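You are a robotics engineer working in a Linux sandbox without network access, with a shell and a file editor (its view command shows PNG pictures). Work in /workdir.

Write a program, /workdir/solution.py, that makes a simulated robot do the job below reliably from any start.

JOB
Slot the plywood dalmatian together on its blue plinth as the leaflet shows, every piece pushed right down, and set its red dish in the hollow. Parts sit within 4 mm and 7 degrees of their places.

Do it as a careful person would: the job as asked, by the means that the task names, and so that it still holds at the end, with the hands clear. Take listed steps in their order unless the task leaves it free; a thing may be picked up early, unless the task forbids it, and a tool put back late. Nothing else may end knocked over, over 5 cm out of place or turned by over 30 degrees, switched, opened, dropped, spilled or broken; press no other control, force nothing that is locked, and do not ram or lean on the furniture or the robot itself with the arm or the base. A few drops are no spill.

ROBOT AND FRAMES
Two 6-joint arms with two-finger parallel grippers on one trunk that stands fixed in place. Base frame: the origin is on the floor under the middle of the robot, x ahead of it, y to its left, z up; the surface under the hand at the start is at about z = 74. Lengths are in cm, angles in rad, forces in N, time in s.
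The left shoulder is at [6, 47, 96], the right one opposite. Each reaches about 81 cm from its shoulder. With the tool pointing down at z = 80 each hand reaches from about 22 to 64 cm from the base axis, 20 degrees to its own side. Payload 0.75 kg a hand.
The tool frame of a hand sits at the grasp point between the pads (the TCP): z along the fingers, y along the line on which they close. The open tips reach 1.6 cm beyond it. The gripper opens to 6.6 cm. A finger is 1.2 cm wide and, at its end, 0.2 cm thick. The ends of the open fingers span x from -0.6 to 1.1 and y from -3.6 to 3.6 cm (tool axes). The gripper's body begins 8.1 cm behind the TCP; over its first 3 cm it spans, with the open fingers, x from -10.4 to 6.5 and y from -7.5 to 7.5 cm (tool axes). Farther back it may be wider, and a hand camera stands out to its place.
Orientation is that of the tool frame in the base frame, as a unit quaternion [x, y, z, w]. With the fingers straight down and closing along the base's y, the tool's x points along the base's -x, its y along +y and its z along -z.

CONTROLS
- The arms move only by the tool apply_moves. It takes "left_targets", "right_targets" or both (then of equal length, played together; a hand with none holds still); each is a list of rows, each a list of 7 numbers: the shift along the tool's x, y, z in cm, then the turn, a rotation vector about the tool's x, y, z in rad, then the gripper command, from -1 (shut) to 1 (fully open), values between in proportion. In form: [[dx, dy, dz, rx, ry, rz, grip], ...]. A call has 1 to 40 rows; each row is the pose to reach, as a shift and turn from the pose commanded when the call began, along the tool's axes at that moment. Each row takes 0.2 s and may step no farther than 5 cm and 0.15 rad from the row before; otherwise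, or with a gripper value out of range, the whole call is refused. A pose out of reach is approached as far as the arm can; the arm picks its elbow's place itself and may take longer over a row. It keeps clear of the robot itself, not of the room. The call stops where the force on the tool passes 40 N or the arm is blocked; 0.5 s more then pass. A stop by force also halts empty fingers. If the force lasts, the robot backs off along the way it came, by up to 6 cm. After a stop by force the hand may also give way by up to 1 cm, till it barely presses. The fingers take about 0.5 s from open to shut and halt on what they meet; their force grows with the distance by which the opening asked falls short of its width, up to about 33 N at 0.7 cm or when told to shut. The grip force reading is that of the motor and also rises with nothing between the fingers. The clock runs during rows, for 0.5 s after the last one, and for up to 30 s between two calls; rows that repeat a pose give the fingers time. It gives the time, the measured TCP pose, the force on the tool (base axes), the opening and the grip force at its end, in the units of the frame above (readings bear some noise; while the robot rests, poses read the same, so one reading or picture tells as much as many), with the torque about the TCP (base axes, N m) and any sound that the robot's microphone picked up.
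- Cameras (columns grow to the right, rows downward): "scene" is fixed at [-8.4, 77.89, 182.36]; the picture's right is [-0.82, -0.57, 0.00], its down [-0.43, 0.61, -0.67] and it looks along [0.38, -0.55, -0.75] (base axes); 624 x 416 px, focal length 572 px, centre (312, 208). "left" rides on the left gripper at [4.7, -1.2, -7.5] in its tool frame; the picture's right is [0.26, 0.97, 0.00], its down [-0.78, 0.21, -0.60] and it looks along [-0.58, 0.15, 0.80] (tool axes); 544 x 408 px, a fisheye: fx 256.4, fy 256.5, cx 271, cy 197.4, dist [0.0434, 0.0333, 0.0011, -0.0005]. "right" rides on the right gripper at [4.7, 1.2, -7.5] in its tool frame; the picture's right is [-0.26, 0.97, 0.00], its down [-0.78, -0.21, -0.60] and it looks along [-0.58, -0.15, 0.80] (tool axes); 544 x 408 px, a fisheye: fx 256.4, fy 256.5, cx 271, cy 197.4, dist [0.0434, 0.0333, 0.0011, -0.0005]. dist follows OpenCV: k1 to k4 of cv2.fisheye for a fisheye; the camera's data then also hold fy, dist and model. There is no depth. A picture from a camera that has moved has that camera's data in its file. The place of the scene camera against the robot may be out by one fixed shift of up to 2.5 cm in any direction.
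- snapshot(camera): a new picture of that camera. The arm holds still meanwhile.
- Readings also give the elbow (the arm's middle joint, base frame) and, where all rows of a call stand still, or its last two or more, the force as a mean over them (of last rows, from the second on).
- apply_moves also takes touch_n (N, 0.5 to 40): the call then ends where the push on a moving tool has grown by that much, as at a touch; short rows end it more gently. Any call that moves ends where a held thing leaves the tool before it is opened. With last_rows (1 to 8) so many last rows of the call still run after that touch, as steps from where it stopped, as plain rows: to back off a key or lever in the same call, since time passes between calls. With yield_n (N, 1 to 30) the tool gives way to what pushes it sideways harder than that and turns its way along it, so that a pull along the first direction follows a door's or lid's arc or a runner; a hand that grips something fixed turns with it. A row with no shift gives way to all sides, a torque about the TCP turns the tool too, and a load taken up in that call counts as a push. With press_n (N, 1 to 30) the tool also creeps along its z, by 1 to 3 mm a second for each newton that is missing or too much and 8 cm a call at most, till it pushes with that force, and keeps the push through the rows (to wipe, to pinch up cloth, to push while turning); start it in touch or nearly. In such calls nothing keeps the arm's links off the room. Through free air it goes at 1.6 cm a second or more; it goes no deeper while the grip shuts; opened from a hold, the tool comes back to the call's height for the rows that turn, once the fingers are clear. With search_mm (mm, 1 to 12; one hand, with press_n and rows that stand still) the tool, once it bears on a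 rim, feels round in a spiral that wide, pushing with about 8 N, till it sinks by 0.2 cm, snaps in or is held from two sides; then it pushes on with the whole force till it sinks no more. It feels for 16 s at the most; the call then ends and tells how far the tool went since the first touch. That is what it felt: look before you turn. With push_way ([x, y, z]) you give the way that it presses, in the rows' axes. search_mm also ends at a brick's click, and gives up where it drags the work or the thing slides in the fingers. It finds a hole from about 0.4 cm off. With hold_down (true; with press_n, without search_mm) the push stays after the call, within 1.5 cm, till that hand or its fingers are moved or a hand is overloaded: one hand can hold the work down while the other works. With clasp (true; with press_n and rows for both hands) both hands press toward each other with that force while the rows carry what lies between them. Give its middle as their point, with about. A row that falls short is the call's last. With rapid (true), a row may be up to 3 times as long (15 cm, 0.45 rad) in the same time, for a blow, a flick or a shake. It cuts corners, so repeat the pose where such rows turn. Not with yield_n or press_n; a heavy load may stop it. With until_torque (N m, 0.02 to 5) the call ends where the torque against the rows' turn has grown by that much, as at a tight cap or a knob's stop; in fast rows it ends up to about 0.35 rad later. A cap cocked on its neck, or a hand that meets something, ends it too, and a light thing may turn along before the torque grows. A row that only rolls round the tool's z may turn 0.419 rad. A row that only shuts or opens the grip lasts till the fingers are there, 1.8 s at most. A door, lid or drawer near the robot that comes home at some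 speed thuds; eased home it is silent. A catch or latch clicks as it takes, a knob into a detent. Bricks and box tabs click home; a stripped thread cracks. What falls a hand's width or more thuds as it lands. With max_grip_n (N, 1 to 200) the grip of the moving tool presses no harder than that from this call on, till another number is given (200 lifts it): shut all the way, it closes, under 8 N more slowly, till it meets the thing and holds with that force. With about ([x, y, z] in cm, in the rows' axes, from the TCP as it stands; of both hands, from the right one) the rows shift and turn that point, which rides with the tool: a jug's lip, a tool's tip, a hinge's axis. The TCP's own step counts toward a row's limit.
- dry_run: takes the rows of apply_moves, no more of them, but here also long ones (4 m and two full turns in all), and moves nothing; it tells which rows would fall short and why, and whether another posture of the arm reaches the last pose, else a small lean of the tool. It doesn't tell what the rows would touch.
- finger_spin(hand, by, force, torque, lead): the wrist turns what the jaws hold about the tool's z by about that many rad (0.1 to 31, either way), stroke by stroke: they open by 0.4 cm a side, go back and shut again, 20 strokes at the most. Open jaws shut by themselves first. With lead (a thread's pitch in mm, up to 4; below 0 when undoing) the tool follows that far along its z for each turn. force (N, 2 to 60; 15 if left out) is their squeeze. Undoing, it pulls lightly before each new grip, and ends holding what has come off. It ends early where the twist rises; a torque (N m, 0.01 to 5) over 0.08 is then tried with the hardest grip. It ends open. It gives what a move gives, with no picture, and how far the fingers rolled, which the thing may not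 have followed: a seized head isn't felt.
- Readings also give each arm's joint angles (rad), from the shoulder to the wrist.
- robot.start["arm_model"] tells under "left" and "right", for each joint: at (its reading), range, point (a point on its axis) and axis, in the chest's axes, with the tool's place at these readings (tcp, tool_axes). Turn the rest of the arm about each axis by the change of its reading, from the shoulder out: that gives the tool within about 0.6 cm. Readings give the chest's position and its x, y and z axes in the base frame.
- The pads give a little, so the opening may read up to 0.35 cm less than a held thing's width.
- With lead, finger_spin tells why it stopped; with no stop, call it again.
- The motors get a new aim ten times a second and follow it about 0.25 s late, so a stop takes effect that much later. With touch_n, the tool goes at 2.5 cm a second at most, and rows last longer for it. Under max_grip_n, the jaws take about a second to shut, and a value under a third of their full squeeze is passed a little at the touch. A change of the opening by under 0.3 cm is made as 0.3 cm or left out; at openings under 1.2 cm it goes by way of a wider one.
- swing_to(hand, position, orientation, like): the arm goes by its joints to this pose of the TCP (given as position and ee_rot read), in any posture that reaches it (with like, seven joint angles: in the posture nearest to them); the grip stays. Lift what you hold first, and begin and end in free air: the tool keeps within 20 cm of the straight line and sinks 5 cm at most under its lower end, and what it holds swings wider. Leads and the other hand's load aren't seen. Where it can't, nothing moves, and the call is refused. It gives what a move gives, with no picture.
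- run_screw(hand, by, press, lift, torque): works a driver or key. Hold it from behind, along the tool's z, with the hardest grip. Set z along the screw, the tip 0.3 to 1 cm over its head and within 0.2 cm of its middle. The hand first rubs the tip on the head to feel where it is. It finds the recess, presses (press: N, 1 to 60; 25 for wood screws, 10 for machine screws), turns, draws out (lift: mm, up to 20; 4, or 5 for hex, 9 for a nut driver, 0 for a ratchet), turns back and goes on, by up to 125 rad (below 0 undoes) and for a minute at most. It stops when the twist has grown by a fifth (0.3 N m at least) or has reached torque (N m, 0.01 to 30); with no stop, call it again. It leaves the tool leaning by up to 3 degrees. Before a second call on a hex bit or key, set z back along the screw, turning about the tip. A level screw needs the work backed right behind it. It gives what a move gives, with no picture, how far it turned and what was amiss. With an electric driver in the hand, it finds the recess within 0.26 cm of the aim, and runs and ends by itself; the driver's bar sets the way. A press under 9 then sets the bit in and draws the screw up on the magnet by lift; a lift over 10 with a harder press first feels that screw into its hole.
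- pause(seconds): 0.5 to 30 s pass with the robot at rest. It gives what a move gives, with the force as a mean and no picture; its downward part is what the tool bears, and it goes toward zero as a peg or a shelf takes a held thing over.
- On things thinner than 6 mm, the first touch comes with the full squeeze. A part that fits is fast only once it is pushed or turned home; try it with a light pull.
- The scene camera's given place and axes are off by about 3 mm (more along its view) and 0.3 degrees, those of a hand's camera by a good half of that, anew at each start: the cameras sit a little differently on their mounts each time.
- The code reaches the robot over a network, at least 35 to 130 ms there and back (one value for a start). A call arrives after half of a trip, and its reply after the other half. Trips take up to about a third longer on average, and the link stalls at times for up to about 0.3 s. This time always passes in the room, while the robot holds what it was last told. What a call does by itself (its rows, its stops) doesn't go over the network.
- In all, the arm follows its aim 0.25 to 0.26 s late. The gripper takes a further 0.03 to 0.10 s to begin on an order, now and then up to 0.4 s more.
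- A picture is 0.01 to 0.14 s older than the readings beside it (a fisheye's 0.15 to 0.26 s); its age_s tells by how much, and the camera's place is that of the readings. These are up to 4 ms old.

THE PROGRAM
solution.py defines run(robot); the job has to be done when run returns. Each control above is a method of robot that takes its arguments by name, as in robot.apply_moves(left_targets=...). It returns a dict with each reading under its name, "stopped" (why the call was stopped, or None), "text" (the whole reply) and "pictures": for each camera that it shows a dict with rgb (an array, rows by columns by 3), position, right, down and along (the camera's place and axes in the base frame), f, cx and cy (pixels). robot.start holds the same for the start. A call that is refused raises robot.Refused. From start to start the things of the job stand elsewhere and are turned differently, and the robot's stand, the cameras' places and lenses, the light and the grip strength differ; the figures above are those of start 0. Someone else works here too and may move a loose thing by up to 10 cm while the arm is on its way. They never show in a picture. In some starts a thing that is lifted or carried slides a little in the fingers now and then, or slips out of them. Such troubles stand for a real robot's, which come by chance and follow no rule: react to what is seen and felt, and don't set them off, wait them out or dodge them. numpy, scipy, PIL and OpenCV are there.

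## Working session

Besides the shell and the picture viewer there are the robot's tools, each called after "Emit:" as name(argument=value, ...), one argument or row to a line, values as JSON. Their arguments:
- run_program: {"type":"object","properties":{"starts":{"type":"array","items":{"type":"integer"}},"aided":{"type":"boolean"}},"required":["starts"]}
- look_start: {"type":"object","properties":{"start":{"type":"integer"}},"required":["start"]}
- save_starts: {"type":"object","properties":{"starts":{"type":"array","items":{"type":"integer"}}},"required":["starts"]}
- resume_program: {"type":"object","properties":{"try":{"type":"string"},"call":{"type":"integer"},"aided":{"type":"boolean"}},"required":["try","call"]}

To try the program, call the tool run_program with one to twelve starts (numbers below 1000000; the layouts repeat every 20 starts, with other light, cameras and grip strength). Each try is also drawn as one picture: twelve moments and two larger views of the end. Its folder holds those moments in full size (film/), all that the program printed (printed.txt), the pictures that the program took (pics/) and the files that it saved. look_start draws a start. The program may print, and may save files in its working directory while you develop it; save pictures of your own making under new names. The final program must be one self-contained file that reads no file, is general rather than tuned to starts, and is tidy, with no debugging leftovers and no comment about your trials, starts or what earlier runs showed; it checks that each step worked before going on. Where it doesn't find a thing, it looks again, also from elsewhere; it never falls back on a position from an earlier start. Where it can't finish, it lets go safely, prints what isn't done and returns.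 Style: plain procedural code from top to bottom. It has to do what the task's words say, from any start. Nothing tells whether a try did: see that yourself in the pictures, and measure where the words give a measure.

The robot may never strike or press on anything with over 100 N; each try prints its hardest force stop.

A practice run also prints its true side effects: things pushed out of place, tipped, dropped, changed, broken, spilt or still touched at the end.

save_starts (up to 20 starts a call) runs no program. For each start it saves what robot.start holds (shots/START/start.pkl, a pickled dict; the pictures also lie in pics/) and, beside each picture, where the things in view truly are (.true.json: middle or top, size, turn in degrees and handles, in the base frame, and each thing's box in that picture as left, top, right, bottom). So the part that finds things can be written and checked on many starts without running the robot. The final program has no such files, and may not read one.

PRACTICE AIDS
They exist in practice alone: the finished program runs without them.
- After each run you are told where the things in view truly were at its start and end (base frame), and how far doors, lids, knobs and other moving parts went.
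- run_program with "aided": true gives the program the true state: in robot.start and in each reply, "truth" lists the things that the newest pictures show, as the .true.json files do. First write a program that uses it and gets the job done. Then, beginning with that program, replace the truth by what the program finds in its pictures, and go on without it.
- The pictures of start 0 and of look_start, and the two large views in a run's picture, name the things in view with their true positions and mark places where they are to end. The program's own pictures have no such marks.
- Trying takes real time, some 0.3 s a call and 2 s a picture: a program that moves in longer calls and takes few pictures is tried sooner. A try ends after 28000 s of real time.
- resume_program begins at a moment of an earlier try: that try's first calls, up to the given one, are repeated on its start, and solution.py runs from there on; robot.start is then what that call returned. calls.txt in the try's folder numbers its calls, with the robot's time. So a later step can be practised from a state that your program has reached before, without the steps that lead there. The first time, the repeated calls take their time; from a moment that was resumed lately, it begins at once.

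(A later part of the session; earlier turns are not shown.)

Emit:
run_program(
  starts=[211,212,214,215,216,217,218,219,220,222,227,233],
)

```text
start 211: the program ran to its end; ended at 1397 s after 583 calls; force stops 0; side effects: none; picture: runs/054_start211/film.png
truly, at the start (base frame, cm): blue dog plinth middle [45.8, 14.6, 75.4], turned -134.0 degrees; hind legs middle [51.8, 53.7, 80.7], turned -90.0 degrees; front legs middle [51.8, 45.5, 80.7], turned -90.0 degrees; rump middle [51.8, 38.3, 77.9], turned -90.0 degrees; large rib middle [44.3, 53.6, 78.2], turned -90.0 degrees; small rib middle [44.3, 45.7, 77.4], turned -90.0 degrees; large rib middle [44.3, 38.4, 78.2], turned -90.0 degrees; black ears middle [36.8, 53.7, 77.3], turned -90.0 degrees; large rib middle [36.8, 45.4, 78.2], turned -90.0 degrees; small rib middle [36.8, 38.3, 77.4], turned -90.0 degrees; backbone middle [52.3, -15.7, 78.4], turned -89.0 degrees; dog head middle [44.7, -9.6, 78.5], turned -89.0 degrees; dog tail middle [44.8, -18.0, 78.5], turned -89.0 degrees; red collar middle [44.9, -24.2, 77.7], turned -89.0 degrees; plywood bone middle [37.2, -9.7, 76.7], turned -89.0 degrees; toy dog dish middle [38.2, -20.9, 76.4], turned -89.0 degrees
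truly, at the end (base frame, cm): blue dog plinth middle [35.5, 2.7, 75.3], turned -179.0 degrees; hind legs middle [28.6, 2.6, 81.0], turned 91.0 degrees; front legs middle [41.8, 2.8, 81.1], turned 91.0 degrees; rump middle [26.4, 2.6, 85.2], turned -89.0 degrees; large rib middle [39.6, 2.7, 84.7], turned 87.0 degrees; small rib middle [33.0, 2.6, 85.1], turned 91.0 degrees; large rib middle [37.4, 2.7, 84.7], turned 91.0 degrees; black ears middle [44.4, 2.8, 94.2], turned 91.0 degrees; large rib middle [35.2, 2.7, 84.7], turned 90.0 degrees; small rib middle [30.8, 2.6, 85.1], turned 91.0 degrees; backbone middle [35.8, 2.7, 85.9], turned -179.0 degrees; dog head middle [46.0, 2.8, 92.5], turned -180.0 degrees; dog tail middle [25.9, 2.6, 88.9], turned -179.0 degrees; red collar middle [44.1, 2.8, 89.1], turned -90.0 degrees; plywood bone middle [48.2, 2.8, 93.5], turned -91.0 degrees; toy dog dish middle [46.6, 6.0, 77.4], turned -9.0 degrees
The dog is built and its dish is set.

start 212: the program ran to its end; ended at 2328 s after 984 calls; force stops 0; side effects: none; picture: runs/054_start212/film.png
truly, at the start (base frame, cm): blue dog plinth middle [52.7, 3.1, 75.4], turned -148.0 degrees; hind legs middle [61.8, 43.7, 80.7], turned -90.0 degrees; front legs middle [61.8, 35.5, 80.7], turned -90.0 degrees; rump middle [61.8, 28.3, 77.9], turned -90.0 degrees; large rib middle [54.3, 43.6, 78.2], turned -90.0 degrees; small rib middle [54.3, 35.7, 77.4], turned -90.0 degrees; large rib middle [54.3, 28.4, 78.2], turned -90.0 degrees; black ears middle [46.8, 43.7, 77.3], turned -90.0 degrees; large rib middle [46.8, 35.4, 78.2], turned -90.0 degrees; small rib middle [46.8, 28.3, 77.4], turned -90.0 degrees; backbone middle [64.6,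 -25.0, 78.4], turned -92.0 degrees; dog head middle [57.3, -18.6, 78.5], turned -92.0 degrees; dog tail middle [57.0, -26.9, 78.5], turned -92.0 degrees; red collar middle [56.7, -33.2, 77.7], turned -92.0 degrees; plywood bone middle [49.8, -18.3, 76.7], turned -92.0 degrees; toy dog dish middle [50.3, -29.5, 76.4], turned -92.0 degrees
truly, at the end (base frame, cm): blue dog plinth middle [38.1, -12.1, 75.4], turned -98.0 degrees; hind legs middle [37.1, -18.8, 81.1], turned -8.0 degrees; front legs middle [39.1, -5.7, 81.1], turned -8.0 degrees; rump middle [36.8, -21.0, 85.3], turned -8.0 degrees; large rib middle [38.7, -7.9, 84.8], turned -8.0 degrees; small rib middle [37.8, -14.4, 85.2], turned 172.0 degrees; large rib middle [38.4, -10.1, 84.8], turned -8.0 degrees; black ears middle [39.5, -3.1, 94.2], turned -8.0 degrees; large rib middle [38.1, -12.3, 84.8], turned 172.0 degrees; small rib middle [37.5, -16.6, 85.2], turned -8.0 degrees; backbone middle [38.2, -11.7, 86.0], turned -98.0 degrees; dog head middle [39.8, -1.5, 92.5], turned -99.0 degrees; dog tail middle [36.7, -21.5, 89.1], turned -98.0 degrees; red collar middle [39.4, -3.4, 89.1], turned 171.0 degrees; plywood bone middle [40.1, 0.7, 93.5], turned 171.0 degrees; toy dog dish middle [36.5, -0.5, 77.4], turned -9.0 degrees
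The dog is built and its dish is set.

start 214: the program ran to its end; ended at 1424 s after 598 calls; force stops 0; side effects: none; picture: runs/054_start214/film.png
truly, at the start (base frame, cm): blue dog plinth middle [42.5, 5.5, 75.4], turned -37.0 degrees; hind legs middle [51.8, 43.7, 80.7], turned -90.0 degrees; front legs middle [51.8, 35.5, 80.7], turned -90.0 degrees; rump middle [51.8, 28.3, 77.9], turned -90.0 degrees; large rib middle [44.3, 43.7, 78.2], turned -90.0 degrees; small rib middle [44.3, 35.7, 77.4], turned -90.0 degrees; large rib middle [44.3, 28.5, 78.2], turned -90.0 degrees; black ears middle [36.8, 43.7, 77.3], turned -90.0 degrees; large rib middle [36.8, 35.5, 78.2], turned -90.0 degrees; small rib middle [36.8, 28.3, 77.4], turned -90.0 degrees; backbone middle [53.2, -24.8, 78.4], turned -88.0 degrees; dog head middle [45.4, -18.9, 78.5], turned -88.0 degrees; dog tail middle [45.8, -27.3, 78.5], turned -88.0 degrees; red collar middle [46.0, -33.5, 77.7], turned -88.0 degrees; plywood bone middle [38.0, -19.2, 76.7], turned -88.0 degrees; toy dog dish middle [39.3, -30.3, 76.4], turned -88.0 degrees
truly, at the end (base frame, cm): blue dog plinth middle [38.0, -3.1, 75.4], turned 20.0 degrees; hind legs middle [44.4, -0.7, 81.1], turned 110.0 degrees; front legs middle [32.0, -5.3, 81.1], turned -70.0 degrees; rump middle [46.4, 0.0, 85.3], turned -70.0 degrees; large rib middle [34.0, -4.5, 84.8], turned 110.0 degrees; small rib middle [40.2, -2.2, 85.2], turned 109.0 degrees; large rib middle [36.1, -3.7, 84.8], turned 111.0 degrees; black ears middle [29.4, -6.2, 94.2], turned 110.0 degrees; large rib middle [38.2, -3.0, 84.8], turned 110.0 degrees; small rib middle [42.3, -1.5, 85.2], turned 110.0 degrees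; backbone middle [37.6, -3.2, 86.0], turned 20.0 degrees; dog head middle [28.0, -6.8, 92.5], turned 21.0 degrees; dog tail middle [46.9, 0.2, 89.1], turned 20.0 degrees; red collar middle [29.7, -6.1, 89.1], turned -70.0 degrees; plywood bone middle [25.8, -7.6, 93.5], turned -69.0 degrees; toy dog dish middle [28.5, -10.0, 77.4], turned 12.0 degrees
The dog is built and its dish is set.

start 215: the program ran to its end; ended at 1322 s after 562 calls; force stops 0; side effects: none; picture: runs/054_start215/film.png
truly, at the start (base frame, cm): blue dog plinth middle [41.7, 16.5, 75.4], turned -92.0 degrees; hind legs middle [46.8, 53.7, 80.7], turned -90.0 degrees; front legs middle [46.8, 45.5, 80.7], turned -90.0 degrees; rump middle [46.8, 38.3, 77.9], turned -90.0 degrees; large rib middle [39.3, 53.6, 78.2], turned -90.0 degrees; small rib middle [39.3, 45.7, 77.4], turned -90.0 degrees; large rib middle [39.3, 38.4, 78.2], turned -90.0 degrees; black ears middle [31.8, 53.7, 77.3], turned -90.0 degrees; large rib middle [31.8, 45.4, 78.2], turned -90.0 degrees; small rib middle [31.8, 38.3, 77.4], turned -90.0 degrees; backbone middle [47.3, -14.1, 78.4], turned -82.0 degrees; dog head middle [39.0, -9.1, 78.5], turned -82.0 degrees; dog tail middle [40.2, -17.4, 78.5], turned -82.0 degrees; red collar middle [41.2, -23.6, 77.7], turned -82.0 degrees; plywood bone middle [31.6, -10.2, 76.7], turned -82.0 degrees; toy dog dish middle [34.1, -21.1, 76.4], turned -82.0 degrees
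truly, at the end (base frame, cm): blue dog plinth middle [32.5, 2.5, 75.4], turned 10.0 degrees; hind legs middle [39.2, 3.6, 81.1], turned 100.0 degrees; front legs middle [26.2, 1.5, 81.1], turned 100.0 degrees; rump middle [41.4, 4.0, 85.3], turned -81.0 degrees; large rib middle [28.4, 1.8, 84.8], turned 99.0 degrees; small rib middle [34.9, 2.9, 85.2], turned -80.0 degrees; large rib middle [30.6, 2.2, 84.8], turned 99.0 degrees; black ears middle [23.5, 0.9, 94.2], turned 100.0 degrees; large rib middle [32.7, 2.5, 84.8], turned 100.0 degrees; small rib middle [37.1, 3.3, 85.2], turned 99.0 degrees; backbone middle [32.1, 2.4, 86.0], turned 9.0 degrees; dog head middle [22.0, 0.7, 92.5], turned 10.0 degrees; dog tail middle [41.8, 4.1, 89.1], turned 9.0 degrees; red collar middle [23.8, 1.0, 89.1], turned -81.0 degrees; plywood bone middle [19.7, 0.3, 93.5], turned -80.0 degrees; toy dog dish middle [22.1, -2.6, 77.4], turned 65.0 degrees
The dog is built and its dish is set.

start 216: the program ran to its end; ended at 1521 s after 652 calls; force stops 0; side effects: none; picture: runs/054_start216/film.png
truly, at the start (base frame, cm): blue dog plinth middle [49.2, -4.0, 75.4], turned 178.0 degrees; hind legs middle [56.8, 38.7, 80.7], turned -90.0 degrees; front legs middle [56.8, 30.5, 80.7], turned -90.0 degrees; rump middle [56.8, 23.3, 77.9], turned -90.0 degrees; large rib middle [49.3, 38.6, 78.2], turned -90.0 degrees; small rib middle [49.3, 30.7, 77.4], turned -90.0 degrees; large rib middle [49.3, 23.4, 78.2], turned -90.0 degrees; black ears middle [41.8, 38.7, 77.3], turned -90.0 degrees; large rib middle [41.8, 30.4, 78.2], turned -90.0 degrees; small rib middle [41.8, 23.3, 77.4], turned -90.0 degrees; backbone middle [56.8, -31.8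, 78.4], turned -92.0 degrees; dog head middle [49.5, -25.4, 78.5], turned -92.0 degrees; dog tail middle [49.3, -33.8, 78.5], turned -92.0 degrees; red collar middle [49.1, -40.0, 77.7], turned -92.0 degrees; plywood bone middle [42.0, -25.1, 76.7], turned -92.0 degrees; toy dog dish middle [42.6, -36.3, 76.4], turned -92.0 degrees
truly, at the end (base frame, cm): blue dog plinth middle [35.7, 4.1, 75.4], turned 81.0 degrees; hind legs middle [36.7, 10.8, 81.1], turned -9.0 degrees; front legs middle [34.7, -2.2, 81.1], turned -9.0 degrees; rump middle [37.0, 13.0, 85.3], turned -9.0 degrees; large rib middle [35.0, -0.1, 84.8], turned 171.0 degrees; small rib middle [36.0, 6.4, 85.2], turned -9.0 degrees; large rib middle [35.3, 2.1, 84.8], turned -8.0 degrees; black ears middle [34.2, -4.9, 94.2], turned 172.0 degrees; large rib middle [35.7, 4.3, 84.8], turned 172.0 degrees; small rib middle [36.3, 8.6, 85.2], turned -8.0 degrees; backbone middle [35.6, 3.7, 86.0], turned 81.0 degrees; dog head middle [34.0, -6.4, 92.5], turned 81.0 degrees; dog tail middle [37.1, 13.4, 89.1], turned 82.0 degrees; red collar middle [34.3, -4.6, 89.2], turned 171.0 degrees; plywood bone middle [33.7, -8.7, 93.5], turned 173.0 degrees; toy dog dish middle [37.1, -7.6, 77.4], turned -39.0 degrees
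The dog is built and its dish is set.

start 217: the program ran to its end; ended at 1638 s after 686 calls; force stops 0; side effects: none; picture: runs/054_start217/film.png
truly, at the start (base frame, cm): blue dog plinth middle [49.5, 8.6, 75.4], turned -127.0 degrees; hind legs middle [56.8, 48.7, 80.7], turned -90.0 degrees; front legs middle [56.8, 40.5, 80.7], turned -90.0 degrees; rump middle [56.8, 33.3, 77.9], turned -90.0 degrees; large rib middle [49.3, 48.6, 78.2], turned -90.0 degrees; small rib middle [49.3, 40.7, 77.4], turned -90.0 degrees; large rib middle [49.3, 33.4, 78.2], turned -90.0 degrees; black ears middle [41.8, 48.7, 77.3], turned -90.0 degrees; large rib middle [41.8, 40.4, 78.2], turned -90.0 degrees; small rib middle [41.8, 33.3, 77.4], turned -90.0 degrees; backbone middle [56.9, -23.6, 78.4], turned -99.0 degrees; dog head middle [50.5, -16.3, 78.5], turned -99.0 degrees; dog tail middle [49.2, -24.6, 78.5], turned -99.0 degrees; red collar middle [48.2, -30.8, 77.7], turned -99.0 degrees; plywood bone middle [43.0, -15.2, 76.7], turned -99.0 degrees; toy dog dish middle [42.2, -26.4, 76.4], turned -99.0 degrees
truly, at the end (base frame, cm): blue dog plinth middle [34.8, 10.9, 75.4], turned 84.0 degrees; hind legs middle [35.5, 17.7, 81.1], turned 174.0 degrees; front legs middle [34.1, 4.6, 81.1], turned -6.0 degrees; rump middle [35.7, 19.9, 85.3], turned -7.0 degrees; large rib middle [34.3, 6.7, 84.8], turned 174.0 degrees; small rib middle [35.0, 13.3, 85.2], turned -5.0 degrees; large rib middle [34.6, 8.9, 84.8], turned 174.0 degrees; black ears middle [33.8, 1.9, 94.2], turned 174.0 degrees; large rib middle [34.8, 11.1, 84.8], turned 174.0 degrees; small rib middle [35.3, 15.5, 85.2], turned 174.0 degrees; backbone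 middle [34.7, 10.5, 86.0], turned 84.0 degrees; dog head middle [33.6, 0.4, 92.5], turned 84.0 degrees; dog tail middle [35.8, 20.3, 89.1], turned 83.0 degrees; red collar middle [33.8, 2.2, 89.1], turned 174.0 degrees; plywood bone middle [33.4, -1.9, 93.5], turned 174.0 degrees; toy dog dish middle [36.9, -0.5, 77.4], turned -11.0 degrees
The dog is built and its dish is set.

start 218: the program ran to its end; ended at 1411 s after 595 calls; force stops 0; side effects: none; picture: runs/054_start218/film.png
truly, at the start (base frame, cm): blue dog plinth middle [37.4, 9.4, 75.4], turned -91.0 degrees; hind legs middle [47.3, 48.7, 80.7], turned -89.0 degrees; front legs middle [47.5, 40.5, 80.7], turned -89.0 degrees; rump middle [47.6, 33.3, 77.9], turned -89.0 degrees; large rib middle [39.8, 48.5, 78.2], turned -89.0 degrees; small rib middle [40.0, 40.5, 77.4], turned -89.0 degrees; large rib middle [40.1, 33.3, 78.2], turned -89.0 degrees; black ears middle [32.3, 48.5, 77.3], turned -89.0 degrees; large rib middle [32.5, 40.2, 78.2], turned -89.0 degrees; small rib middle [32.6, 33.0, 77.4], turned -89.0 degrees; backbone middle [47.7, -19.5, 78.4], turned -84.0 degrees; dog head middle [39.6, -14.1, 78.5], turned -84.0 degrees; dog tail middle [40.4, -22.5, 78.5], turned -84.0 degrees; red collar middle [41.0, -28.7, 77.7], turned -84.0 degrees; plywood bone middle [32.1, -14.8, 76.7], turned -84.0 degrees; toy dog dish middle [34.1, -25.9, 76.4], turned -84.0 degrees
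truly, at the end (base frame, cm): blue dog plinth middle [33.2, -1.6, 75.4], turned 7.0 degrees; hind legs middle [40.0, -0.8, 81.1], turned 97.0 degrees; front legs middle [26.9, -2.3, 81.1], turned 97.0 degrees; rump middle [42.2, -0.5, 85.3], turned 97.0 degrees; large rib middle [29.1, -2.1, 84.8], turned -83.0 degrees; small rib middle [35.6, -1.3, 85.2], turned -83.0 degrees; large rib middle [31.3, -1.8, 84.8], turned 97.0 degrees; black ears middle [24.2, -2.6, 94.2], turned 97.0 degrees; large rib middle [33.5, -1.6, 84.8], turned -83.0 degrees; small rib middle [37.8, -1.1, 85.2], turned 97.0 degrees; backbone middle [32.8, -1.6, 86.0], turned 7.0 degrees; dog head middle [22.7, -2.8, 92.5], turned 7.0 degrees; dog tail middle [42.7, -0.5, 89.1], turned 7.0 degrees; red collar middle [24.5, -2.6, 89.1], turned -83.0 degrees; plywood bone middle [20.4, -3.1, 93.5], turned -83.0 degrees; toy dog dish middle [22.5, -6.1, 77.4], turned 115.0 degrees
The dog is built and its dish is set.

start 219: the program ran to its end; ended at 1582 s after 678 calls; force stops 0; side effects: none; picture: runs/054_start219/film.png
truly, at the start (base frame, cm): blue dog plinth middle [43.6, 10.0, 75.4], turned -62.0 degrees; hind legs middle [56.8, 48.7, 80.7], turned -90.0 degrees; front legs middle [56.8, 40.5, 80.7], turned -90.0 degrees; rump middle [56.8, 33.3, 77.9], turned -90.0 degrees; large rib middle [49.3, 48.7, 78.2], turned -90.0 degrees; small rib middle [49.3, 40.7, 77.4], turned -90.0 degrees; large rib middle [49.3, 33.5, 78.2], turned -90.0 degrees; black ears middle [41.8, 48.7, 77.3], turned -90.0 degrees; large rib middle [41.8, 40.5, 78.2], turned -90.0 degrees; small rib middle [41.8, 33.3, 77.4], turned -90.0 degrees; backbone middle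 [57.7, -20.3, 78.4], turned -89.0 degrees; dog head middle [50.1, -14.2, 78.5], turned -89.0 degrees; dog tail middle [50.3, -22.6, 78.5], turned -89.0 degrees; red collar middle [50.4, -28.9, 77.7], turned -89.0 degrees; plywood bone middle [42.6, -14.4, 76.7], turned -89.0 degrees; toy dog dish middle [43.7, -25.6, 76.4], turned -89.0 degrees
truly, at the end (base frame, cm): blue dog plinth middle [41.0, -2.0, 75.3], turned 4.0 degrees; hind legs middle [47.7, -1.4, 81.1], turned -86.0 degrees; front legs middle [34.6, -2.5, 81.0], turned -85.0 degrees; rump middle [49.9, -1.2, 85.3], turned -85.0 degrees; large rib middle [36.8, -2.3, 84.7], turned -85.0 degrees; small rib middle [43.4, -1.8, 85.1], turned 95.0 degrees; large rib middle [39.0, -2.1, 84.7], turned -85.0 degrees; black ears middle [31.7, -2.6, 94.1], turned 94.0 degrees; large rib middle [41.2, -2.0, 84.7], turned 95.0 degrees; small rib middle [45.5, -1.6, 85.1], turned -85.0 degrees; backbone middle [40.6, -2.0, 85.9], turned 5.0 degrees; dog head middle [30.2, -2.7, 92.3], turned 4.0 degrees; dog tail middle [50.4, -1.1, 89.1], turned 5.0 degrees; red collar middle [32.1, -2.6, 89.0], turned -86.0 degrees; plywood bone middle [27.9, -2.9, 93.3], turned -84.0 degrees; toy dog dish middle [30.2, -6.1, 77.2], turned -40.0 degrees
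The dog is built and its dish is set.

start 220: the program ran to its end; ended at 1458 s after 607 calls; force stops 0; side effects: none; picture: runs/054_start220/film.png
truly, at the start (base frame, cm): blue dog plinth middle [44.3, 3.8, 75.4], turned -140.0 degrees; hind legs middle [51.8, 43.7, 80.7], turned -90.0 degrees; front legs middle [51.8, 35.5, 80.7], turned -90.0 degrees; rump middle [51.8, 28.3, 77.9], turned -90.0 degrees; large rib middle [44.3, 43.6, 78.2], turned -90.0 degrees; small rib middle [44.3, 35.7, 77.4], turned -90.0 degrees; large rib middle [44.3, 28.4, 78.2], turned -90.0 degrees; black ears middle [36.8, 43.7, 77.3], turned -90.0 degrees; large rib middle [36.8, 35.4, 78.2], turned -90.0 degrees; small rib middle [36.8, 28.3, 77.4], turned -90.0 degrees; backbone middle [52.9, -26.5, 78.4], turned -92.0 degrees; dog head middle [45.6, -20.0, 78.5], turned -92.0 degrees; dog tail middle [45.3, -28.4, 78.5], turned -92.0 degrees; red collar middle [45.0, -34.6, 77.7], turned -92.0 degrees; plywood bone middle [38.1, -19.6, 76.7], turned -92.0 degrees; toy dog dish middle [38.6, -30.9, 76.4], turned -92.0 degrees
truly, at the end (base frame, cm): blue dog plinth middle [35.9, -2.4, 75.3], turned 180.0 degrees; hind legs middle [29.0, -2.4, 81.0], turned -90.0 degrees; front legs middle [42.2, -2.4, 81.1], turned 90.0 degrees; rump middle [26.8, -2.4, 85.2], turned -90.0 degrees; large rib middle [40.0, -2.4, 84.7], turned 90.0 degrees; small rib middle [33.4, -2.4, 85.1], turned 90.0 degrees; large rib middle [37.8, -2.4, 84.7], turned 90.0 degrees; black ears middle [44.9, -2.3, 94.2], turned 89.0 degrees; large rib middle [35.6, -2.4, 84.7], turned 90.0 degrees; small rib middle [31.2, -2.4, 85.1], turned 90.0 degrees; backbone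 middle [36.2, -2.4, 85.9], turned 180.0 degrees; dog head middle [46.4, -2.3, 92.4], turned 180.0 degrees; dog tail middle [26.3, -2.4, 88.9], turned 180.0 degrees; red collar middle [44.5, -2.3, 89.1], turned -90.0 degrees; plywood bone middle [48.7, -2.3, 93.5], turned -92.0 degrees; toy dog dish middle [47.0, 0.9, 77.4], turned -35.0 degrees
The dog is built and its dish is set.

start 222: the program ran to its end; ended at 1552 s after 661 calls; force stops 0; side effects: none; picture: runs/054_start222/film.png
truly, at the start (base frame, cm): blue dog plinth middle [49.5, 0.3, 75.4], turned -98.0 degrees; hind legs middle [56.8, 38.7, 80.7], turned -90.0 degrees; front legs middle [56.8, 30.5, 80.7], turned -90.0 degrees; rump middle [56.8, 23.3, 77.9], turned -90.0 degrees; large rib middle [49.3, 38.7, 78.2], turned -90.0 degrees; small rib middle [49.3, 30.7, 77.4], turned -90.0 degrees; large rib middle [49.3, 23.5, 78.2], turned -90.0 degrees; black ears middle [41.8, 38.7, 77.3], turned -90.0 degrees; large rib middle [41.8, 30.5, 78.2], turned -90.0 degrees; small rib middle [41.8, 23.3, 77.4], turned -90.0 degrees; backbone middle [57.8, -30.4, 78.4], turned -89.0 degrees; dog head middle [50.2, -24.3, 78.5], turned -89.0 degrees; dog tail middle [50.3, -32.7, 78.5], turned -89.0 degrees; red collar middle [50.4, -39.0, 77.7], turned -89.0 degrees; plywood bone middle [42.7, -24.5, 76.7], turned -89.0 degrees; toy dog dish middle [43.7, -35.6, 76.4], turned -89.0 degrees
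truly, at the end (base frame, cm): blue dog plinth middle [42.9, -9.0, 75.4], turned 2.0 degrees; hind legs middle [49.8, -8.8, 81.1], turned -89.0 degrees; front legs middle [36.6, -9.1, 81.1], turned -88.0 degrees; rump middle [52.0, -8.8, 85.3], turned -89.0 degrees; large rib middle [38.7, -9.1, 84.8], turned 91.0 degrees; small rib middle [45.4, -8.9, 85.2], turned -89.0 degrees; large rib middle [40.9, -9.0, 84.8], turned -89.0 degrees; black ears middle [33.8, -9.1, 94.2], turned 91.0 degrees; large rib middle [43.1, -9.0, 84.8], turned 91.0 degrees; small rib middle [47.6, -8.9, 85.2], turned -89.0 degrees; backbone middle [42.6, -9.0, 86.0], turned 1.0 degrees; dog head middle [32.3, -9.1, 92.5], turned 1.0 degrees; dog tail middle [52.4, -8.8, 89.1], turned 1.0 degrees; red collar middle [34.2, -9.1, 89.1], turned -89.0 degrees; plywood bone middle [30.0, -9.2, 93.5], turned -89.0 degrees; toy dog dish middle [31.9, -12.5, 77.4], turned -54.0 degrees
The dog is built and its dish is set.

start 227: the program did not end by itself; ended at 82 s after 19 calls; force stops 0; side effects: none; picture: runs/054_start227/film.png
truly, at the start (base frame, cm): blue dog plinth middle [44.4, 4.7, 75.4], turned -22.0 degrees; hind legs middle [51.8, 43.7, 80.7], turned -90.0 degrees; front legs middle [51.8, 35.5, 80.7], turned -90.0 degrees; rump middle [51.8, 28.3, 77.9], turned -90.0 degrees; large rib middle [44.3, 43.6, 78.2], turned -90.0 degrees; small rib middle [44.3, 35.7, 77.4], turned -90.0 degrees; large rib middle [44.3, 28.4, 78.2], turned -90.0 degrees; black ears middle [36.8, 43.7, 77.3], turned -90.0 degrees; large rib middle [36.8, 35.4, 78.2], turned -90.0 degrees; small rib middle [36.8, 28.3, 77.4], turned -90.0 degrees; backbone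 middle [53.7, -30.8, 78.4], turned -109.0 degrees; dog head middle [48.6, -22.5, 78.5], turned -109.0 degrees; dog tail middle [45.9, -30.5, 78.5], turned -109.0 degrees; red collar middle [43.9, -36.4, 77.7], turned -109.0 degrees; plywood bone middle [41.5, -20.2, 76.7], turned -109.0 degrees; toy dog dish middle [38.7, -31.1, 76.4], turned -109.0 degrees
truly, at the end (base frame, cm): blue dog plinth middle [44.4, 4.7, 75.4], turned -22.0 degrees; hind legs middle [51.8, 43.7, 80.7], turned -90.0 degrees; front legs middle [51.8, 35.5, 80.7], turned -90.0 degrees; rump middle [51.8, 28.3, 77.9], turned -90.0 degrees; large rib middle [44.3, 43.6, 78.2], turned -90.0 degrees; small rib middle [44.3, 35.7, 77.4], turned -90.0 degrees; large rib middle [44.3, 28.4, 78.2], turned -90.0 degrees; black ears middle [36.8, 43.7, 77.3], turned -90.0 degrees; large rib middle [36.8, 35.4, 78.2], turned -90.0 degrees; small rib middle [36.8, 28.3, 77.4], turned -90.0 degrees; backbone middle [53.7, -30.8, 78.4], turned -109.0 degrees; dog head middle [48.6, -22.5, 78.5], turned -109.0 degrees; dog tail middle [45.9, -30.5, 78.5], turned -109.0 degrees; red collar middle [43.9, -36.4, 77.7], turned -109.0 degrees; plywood bone middle [41.5, -20.2, 76.7], turned -109.0 degrees; toy dog dish middle [38.7, -31.1, 76.4], turned -109.0 degrees

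start 233: the program ran to its end; ended at 1481 s after 627 calls; force stops 0; side effects: none; picture: runs/054_start233/film.png
truly, at the start (base frame, cm): blue dog plinth middle [39.3, 9.3, 75.4], turned -106.0 degrees; hind legs middle [46.8, 48.7, 80.7], turned -90.0 degrees; front legs middle [46.8, 40.5, 80.7], turned -90.0 degrees; rump middle [46.8, 33.3, 77.9], turned -90.0 degrees; large rib middle [39.3, 48.6, 78.2], turned -90.0 degrees; small rib middle [39.3, 40.7, 77.4], turned -90.0 degrees; large rib middle [39.3, 33.4, 78.2], turned -90.0 degrees; black ears middle [31.8, 48.7, 77.3], turned -90.0 degrees; large rib middle [31.8, 40.4, 78.2], turned -90.0 degrees; small rib middle [31.8, 33.3, 77.4], turned -90.0 degrees; backbone middle [48.3, -21.3, 78.4], turned -86.0 degrees; dog head middle [40.5, -15.6, 78.5], turned -86.0 degrees; dog tail middle [41.0, -23.9, 78.5], turned -86.0 degrees; red collar middle [41.4, -30.2, 77.7], turned -86.0 degrees; plywood bone middle [33.0, -16.0, 76.7], turned -86.0 degrees; toy dog dish middle [34.6, -27.1, 76.4], turned -86.0 degrees
truly, at the end (base frame, cm): blue dog plinth middle [33.3, -2.3, 75.4], turned 1.0 degrees; hind legs middle [40.1, -2.1, 81.1], turned -89.0 degrees; front legs middle [26.9, -2.4, 81.1], turned 91.0 degrees; rump middle [42.3, -2.1, 85.3], turned -89.0 degrees; large rib middle [29.1, -2.4, 84.8], turned 91.0 degrees; small rib middle [35.7, -2.2, 85.2], turned 91.0 degrees; large rib middle [31.3, -2.4, 84.8], turned 91.0 degrees; black ears middle [24.2, -2.5, 94.2], turned 92.0 degrees; large rib middle [33.5, -2.3, 84.8], turned 91.0 degrees; small rib middle [37.9, -2.2, 85.2], turned 91.0 degrees; backbone middle [32.9, -2.3, 86.0], turned 1.0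 degrees; dog head middle [22.7, -2.5, 92.5], turned 1.0 degrees; dog tail middle [42.8, -2.0, 89.1], turned 2.0 degrees; red collar middle [24.5, -2.5, 89.1], turned -89.0 degrees; plywood bone middle [20.4, -2.6, 93.5], turned -89.0 degrees; toy dog dish middle [22.1, -5.9, 77.4], turned 108.0 degrees
The dog is built and its dish is set.
```

```bash
cd /workdir; ls runs | tail -13
```

```text
053_start182
054_start211
054_start212
054_start214
054_start215
054_start216
054_start217
054_start218
054_start219
054_start220
054_start222
054_start227
054_start233
```

```bash
cd /workdir; ls -la --time-style=full-iso runs/054_start227 | head -20; cat runs/054_start227/printed.txt; tail -5 runs/054_start227/calls.txt; ls -ld --time-style=full-iso runs/054* | cut -c30-; for f in runs/054_start227/*.txt runs/054_start227/*.json; do echo $f; done
```

```text
total 1264
drwxr-xr-x   4 agent agent    4096 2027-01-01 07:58:22.085189004 +0000 .
drwxr-xr-x 220 agent agent   12288 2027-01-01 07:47:52.965162469 +0000 ..
-rw-r--r--   1 agent agent     382 1970-01-01 00:00:00.000000000 +0000 calls.txt
drwxr-xr-x   2 agent agent    4096 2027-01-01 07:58:21.781188992 +0000 film
-rw-r--r--   1 agent agent 1150626 1970-01-01 00:00:00.000000000 +0000 film.png
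drwxr-xr-x   2 agent agent    4096 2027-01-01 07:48:47.909164787 +0000 pics
-rw-r--r--   1 agent agent       0 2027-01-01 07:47:13.929543926 +0000 printed.txt
-rw-r--r--   1 agent agent  111578 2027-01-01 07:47:13.574774642 +0000 solution.py
15 41.1 s apply_moves
16 41.2 s snapshot
17 46.5 s apply_moves
18 46.6 s snapshot
19 82.4 s apply_moves
 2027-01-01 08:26:14.509259544 +0000 runs/054_start211
 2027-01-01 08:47:20.169312928 +0000 runs/054_start212
 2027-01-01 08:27:53.697263728 +0000 runs/054_start214
 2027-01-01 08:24:57.577256300 +0000 runs/054_start215
 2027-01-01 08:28:54.645266299 +0000 runs/054_start216
 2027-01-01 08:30:56.457271436 +0000 runs/054_start217
 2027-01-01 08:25:47.385258400 +0000 runs/054_start218
 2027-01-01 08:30:38.973270699 +0000 runs/054_start219
 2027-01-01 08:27:09.741261874 +0000 runs/054_start220
 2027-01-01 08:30:50.449271183 +0000 runs/054_start222
 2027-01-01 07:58:22.085189004 +0000 runs/054_start227
 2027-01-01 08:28:08.513264353 +0000 runs/054_start233
runs/054_start227/calls.txt
runs/054_start227/printed.txt
runs/054_start227/*.json
```

View /workdir/runs/054_start227/film.png

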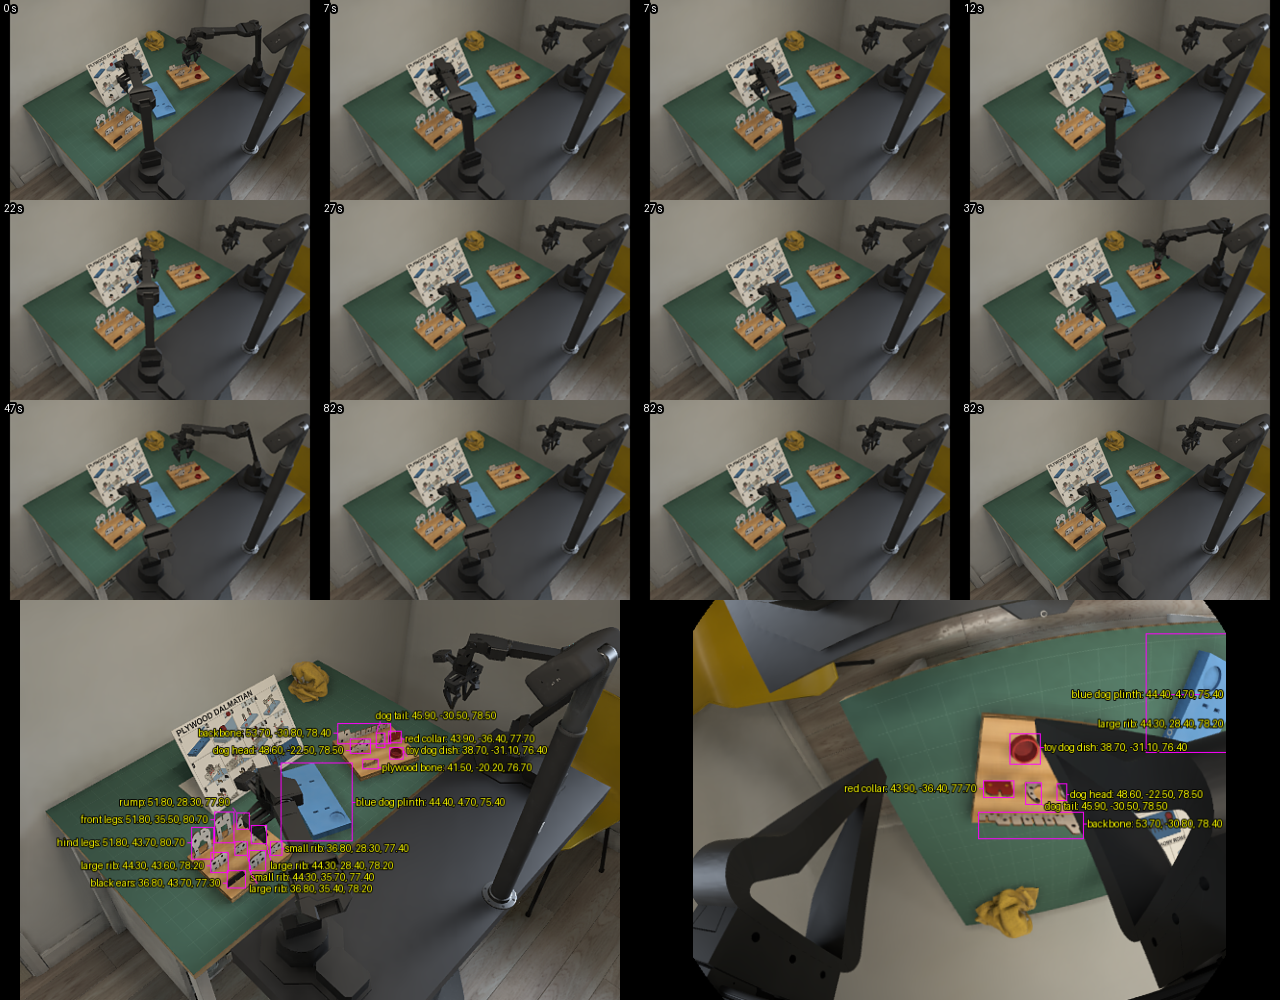

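```bash
cd /workdir; cmp solution.py /tmp/final_v1.py && echo same; wc -l solution.py; python3 -m py_compile solution.py && echo compiles; grep -n -i -E "open\(|pickle|truth|imwrite|\.save\(|debug|TODO" solution.py | head; free -m; ps aux --sort=-rss | head -5
```

```text
same
2311 solution.py
compiles
               total        used        free      shared  buff/cache   available
Mem:            3984         426        3431          13         388        3557
Swap:              0           0           0
USER       PID %CPU %MEM    VSZ   RSS TTY      STAT START   TIME COMMAND
root         1  0.5  0.4  69320 16608 ?        S<Ll  2026  10:25 /process_api --firecracker-init --addr 0.0.0.0:2024 --max-ws-buffer-size 32768 --block-local-connections --log-vsock-port 5002 --control-vsock-port 5001 --listen-vsock-port 2024 --tcp-readiness-only --auth-required
agent    30761  0.0  0.1   7112  4232 ?        R    09:15   0:00 ps aux --sort=-rss
agent      451  0.0  0.0   6116  3640 ?        Ss    2026   0:01 bash /dev/fd/3
```

Emit:
run_program(
  starts=[247,267],
  aided=false,
)

```text
start 247: the program ran to its end; ended at 1227 s after 641 calls; force stops 0; side effects: none; picture: runs/055_start247/film.png
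truly, at the start (base frame, cm): blue dog plinth middle [44.4, 4.7, 75.4], turned -22.0 degrees; hind legs middle [51.8, 43.7, 80.7], turned -90.0 degrees; front legs middle [51.8, 35.5, 80.7], turned -90.0 degrees; rump middle [51.8, 28.3, 77.9], turned -90.0 degrees; large rib middle [44.3, 43.6, 78.2], turned -90.0 degrees; small rib middle [44.3, 35.7, 77.4], turned -90.0 degrees; large rib middle [44.3, 28.4, 78.2], turned -90.0 degrees; black ears middle [36.8, 43.7, 77.3], turned -90.0 degrees; large rib middle [36.8, 35.4, 78.2], turned -90.0 degrees; small rib middle [36.8, 28.3, 77.4], turned -90.0 degrees; backbone middle [53.7, -30.8, 78.4], turned -109.0 degrees; dog head middle [48.6, -22.5, 78.5], turned -109.0 degrees; dog tail middle [45.9, -30.5, 78.5], turned -109.0 degrees; red collar middle [43.9, -36.4, 77.7], turned -109.0 degrees; plywood bone middle [41.5, -20.2, 76.7], turned -109.0 degrees; toy dog dish middle [38.7, -31.1, 76.4], turned -109.0 degrees
truly, at the end (base frame, cm): blue dog plinth middle [36.8, -3.4, 75.4], turned 27.0 degrees; hind legs middle [42.9, -0.3, 81.1], turned -63.0 degrees; front legs middle [31.2, -6.4, 81.1], turned -63.0 degrees; rump middle [44.8, 0.6, 85.3], turned -63.0 degrees; large rib middle [33.1, -5.4, 84.8], turned 117.0 degrees; small rib middle [39.0, -2.3, 85.2], turned -63.0 degrees; large rib middle [35.1, -4.4, 84.8], turned 117.0 degrees; black ears middle [28.7, -7.6, 94.2], turned 117.0 degrees; large rib middle [37.0, -3.4, 84.8], turned 118.0 degrees; small rib middle [41.0, -1.4, 85.2], turned 118.0 degrees; backbone middle [36.5, -3.6, 86.0], turned 27.0 degrees; dog head middle [27.3, -8.3, 92.5], turned 27.0 degrees; dog tail middle [45.3, 0.8, 89.1], turned 27.0 degrees; red collar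 middle [29.0, -7.5, 89.1], turned -63.0 degrees; plywood bone middle [25.3, -9.3, 93.5], turned -64.0 degrees; toy dog dish middle [28.3, -11.5, 77.4], turned 26.0 degrees
The dog is built and its dish is set.

start 267: the program ran to its end; ended at 1274 s after 636 calls; force stops 0; side effects: none; picture: runs/055_start267/film.png
truly, at the start (base frame, cm): blue dog plinth middle [44.4, 4.7, 75.4], turned -22.0 degrees; hind legs middle [51.8, 43.7, 80.7], turned -90.0 degrees; front legs middle [51.8, 35.5, 80.7], turned -90.0 degrees; rump middle [51.8, 28.3, 77.9], turned -90.0 degrees; large rib middle [44.3, 43.6, 78.2], turned -90.0 degrees; small rib middle [44.3, 35.7, 77.4], turned -90.0 degrees; large rib middle [44.3, 28.4, 78.2], turned -90.0 degrees; black ears middle [36.8, 43.7, 77.3], turned -90.0 degrees; large rib middle [36.8, 35.4, 78.2], turned -90.0 degrees; small rib middle [36.8, 28.3, 77.4], turned -90.0 degrees; backbone middle [53.7, -30.8, 78.4], turned -109.0 degrees; dog head middle [48.6, -22.5, 78.5], turned -109.0 degrees; dog tail middle [45.9, -30.5, 78.5], turned -109.0 degrees; red collar middle [43.9, -36.4, 77.7], turned -109.0 degrees; plywood bone middle [41.5, -20.2, 76.7], turned -109.0 degrees; toy dog dish middle [38.7, -31.1, 76.4], turned -109.0 degrees
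truly, at the end (base frame, cm): blue dog plinth middle [37.5, -3.7, 75.4], turned 26.0 degrees; hind legs middle [43.6, -0.7, 81.1], turned 116.0 degrees; front legs middle [31.8, -6.5, 81.1], turned -64.0 degrees; rump middle [45.6, 0.2, 85.3], turned -63.0 degrees; large rib middle [33.7, -5.6, 84.8], turned 115.0 degrees; small rib middle [39.7, -2.7, 85.2], turned 116.0 degrees; large rib middle [35.7, -4.6, 84.8], turned 116.0 degrees; black ears middle [29.2, -7.8, 94.2], turned 116.0 degrees; large rib middle [37.7, -3.6, 84.8], turned 116.0 degrees; small rib middle [41.6, -1.7, 85.2], turned 116.0 degrees; backbone middle [37.1, -3.9, 86.0], turned 26.0 degrees; dog head middle [27.9, -8.4, 92.5], turned 26.0 degrees; dog tail middle [46.0, 0.4, 89.1], turned 27.0 degrees; red collar middle [29.6, -7.6, 89.1], turned -64.0 degrees; plywood bone middle [25.8, -9.5, 93.5], turned -64.0 degrees; toy dog dish middle [28.9, -11.6, 77.4], turned 18.0 degrees
The dog is built and its dish is set.
```

View /workdir/runs/055_start247/film.png

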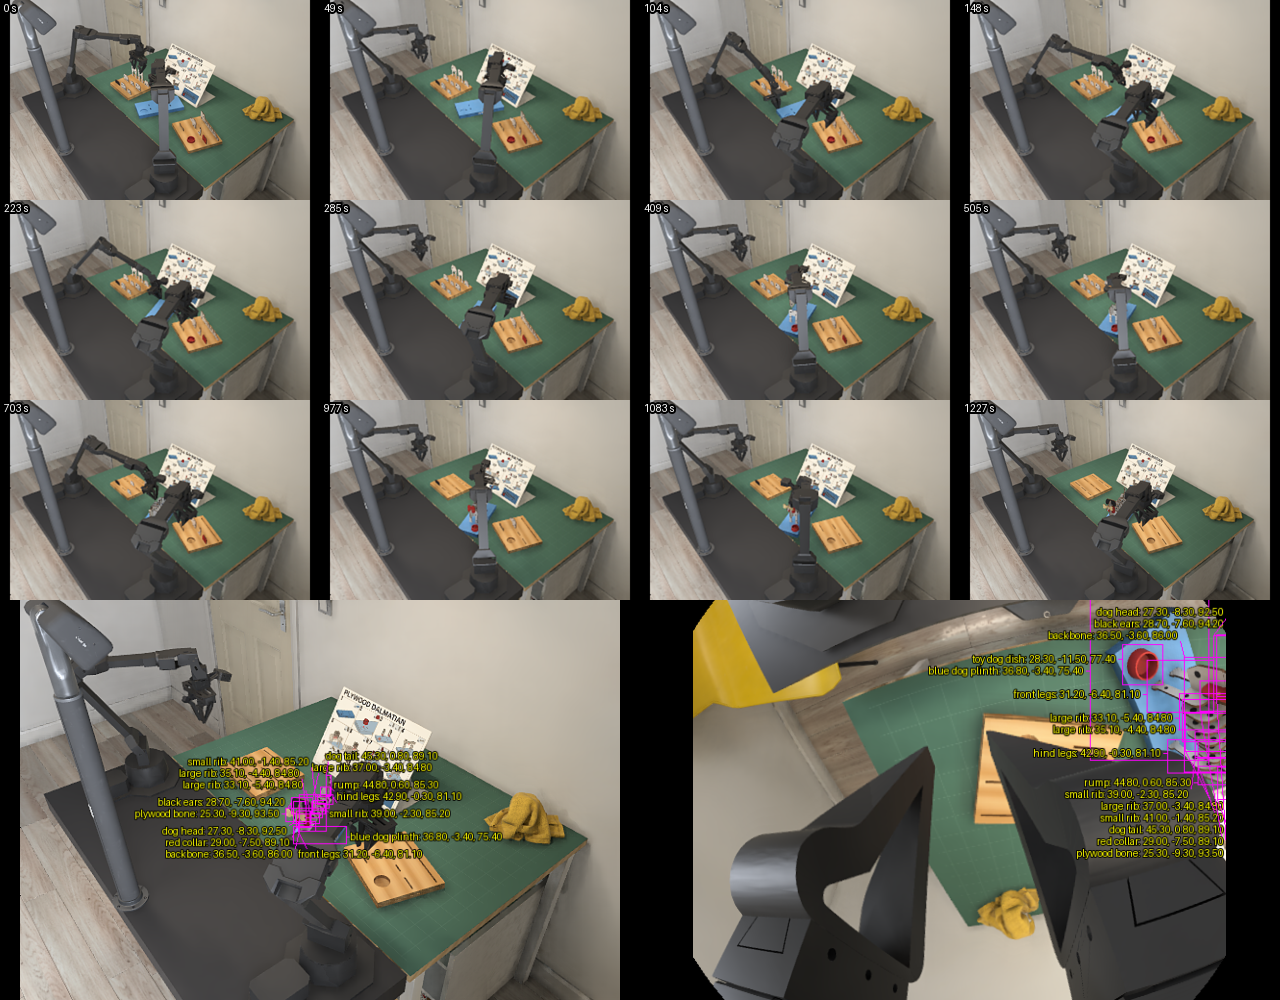

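View /workdir/runs/055_start267/film.png

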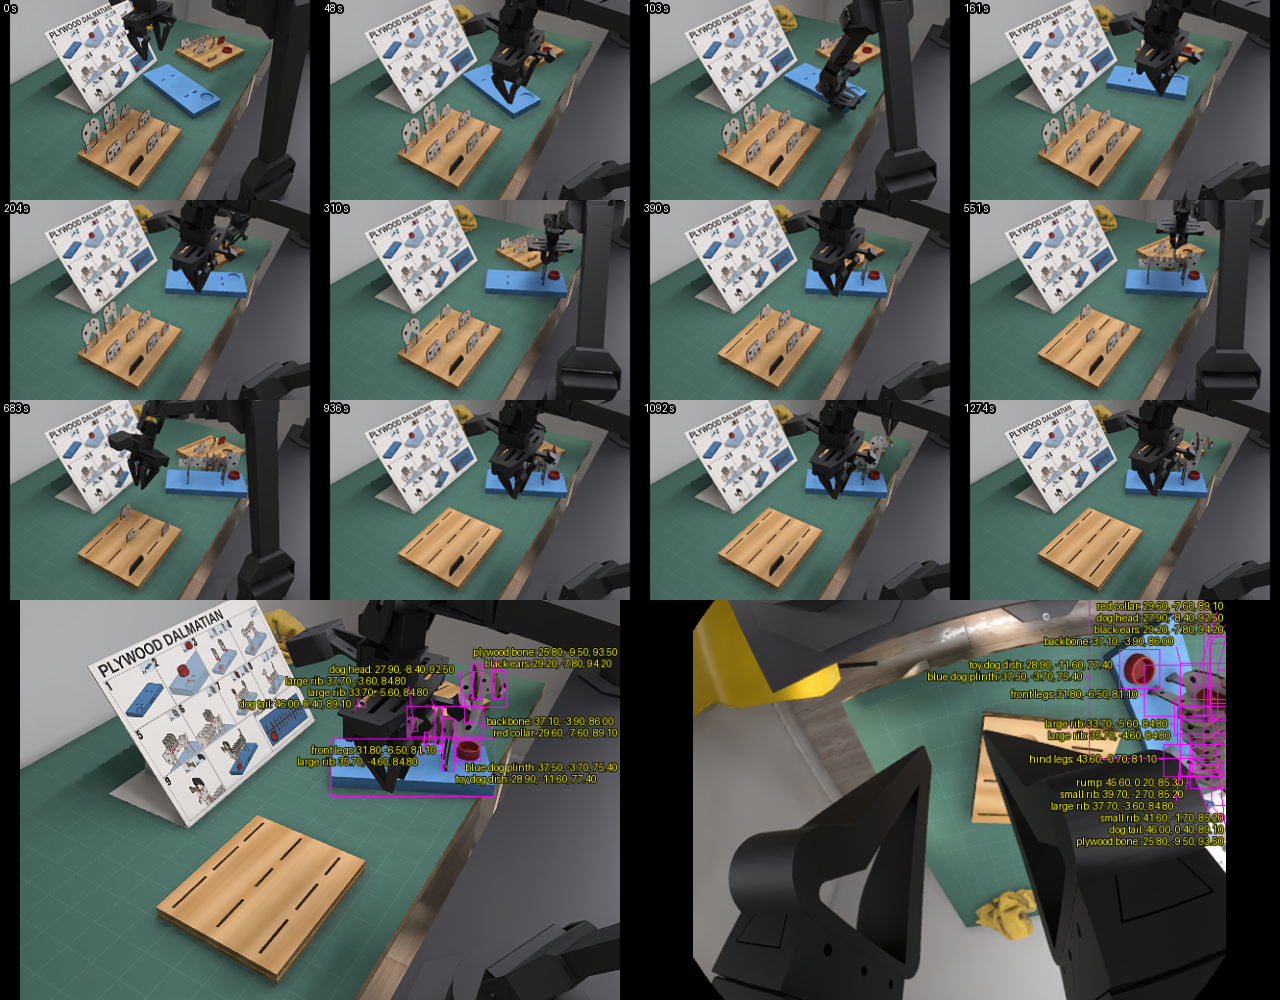

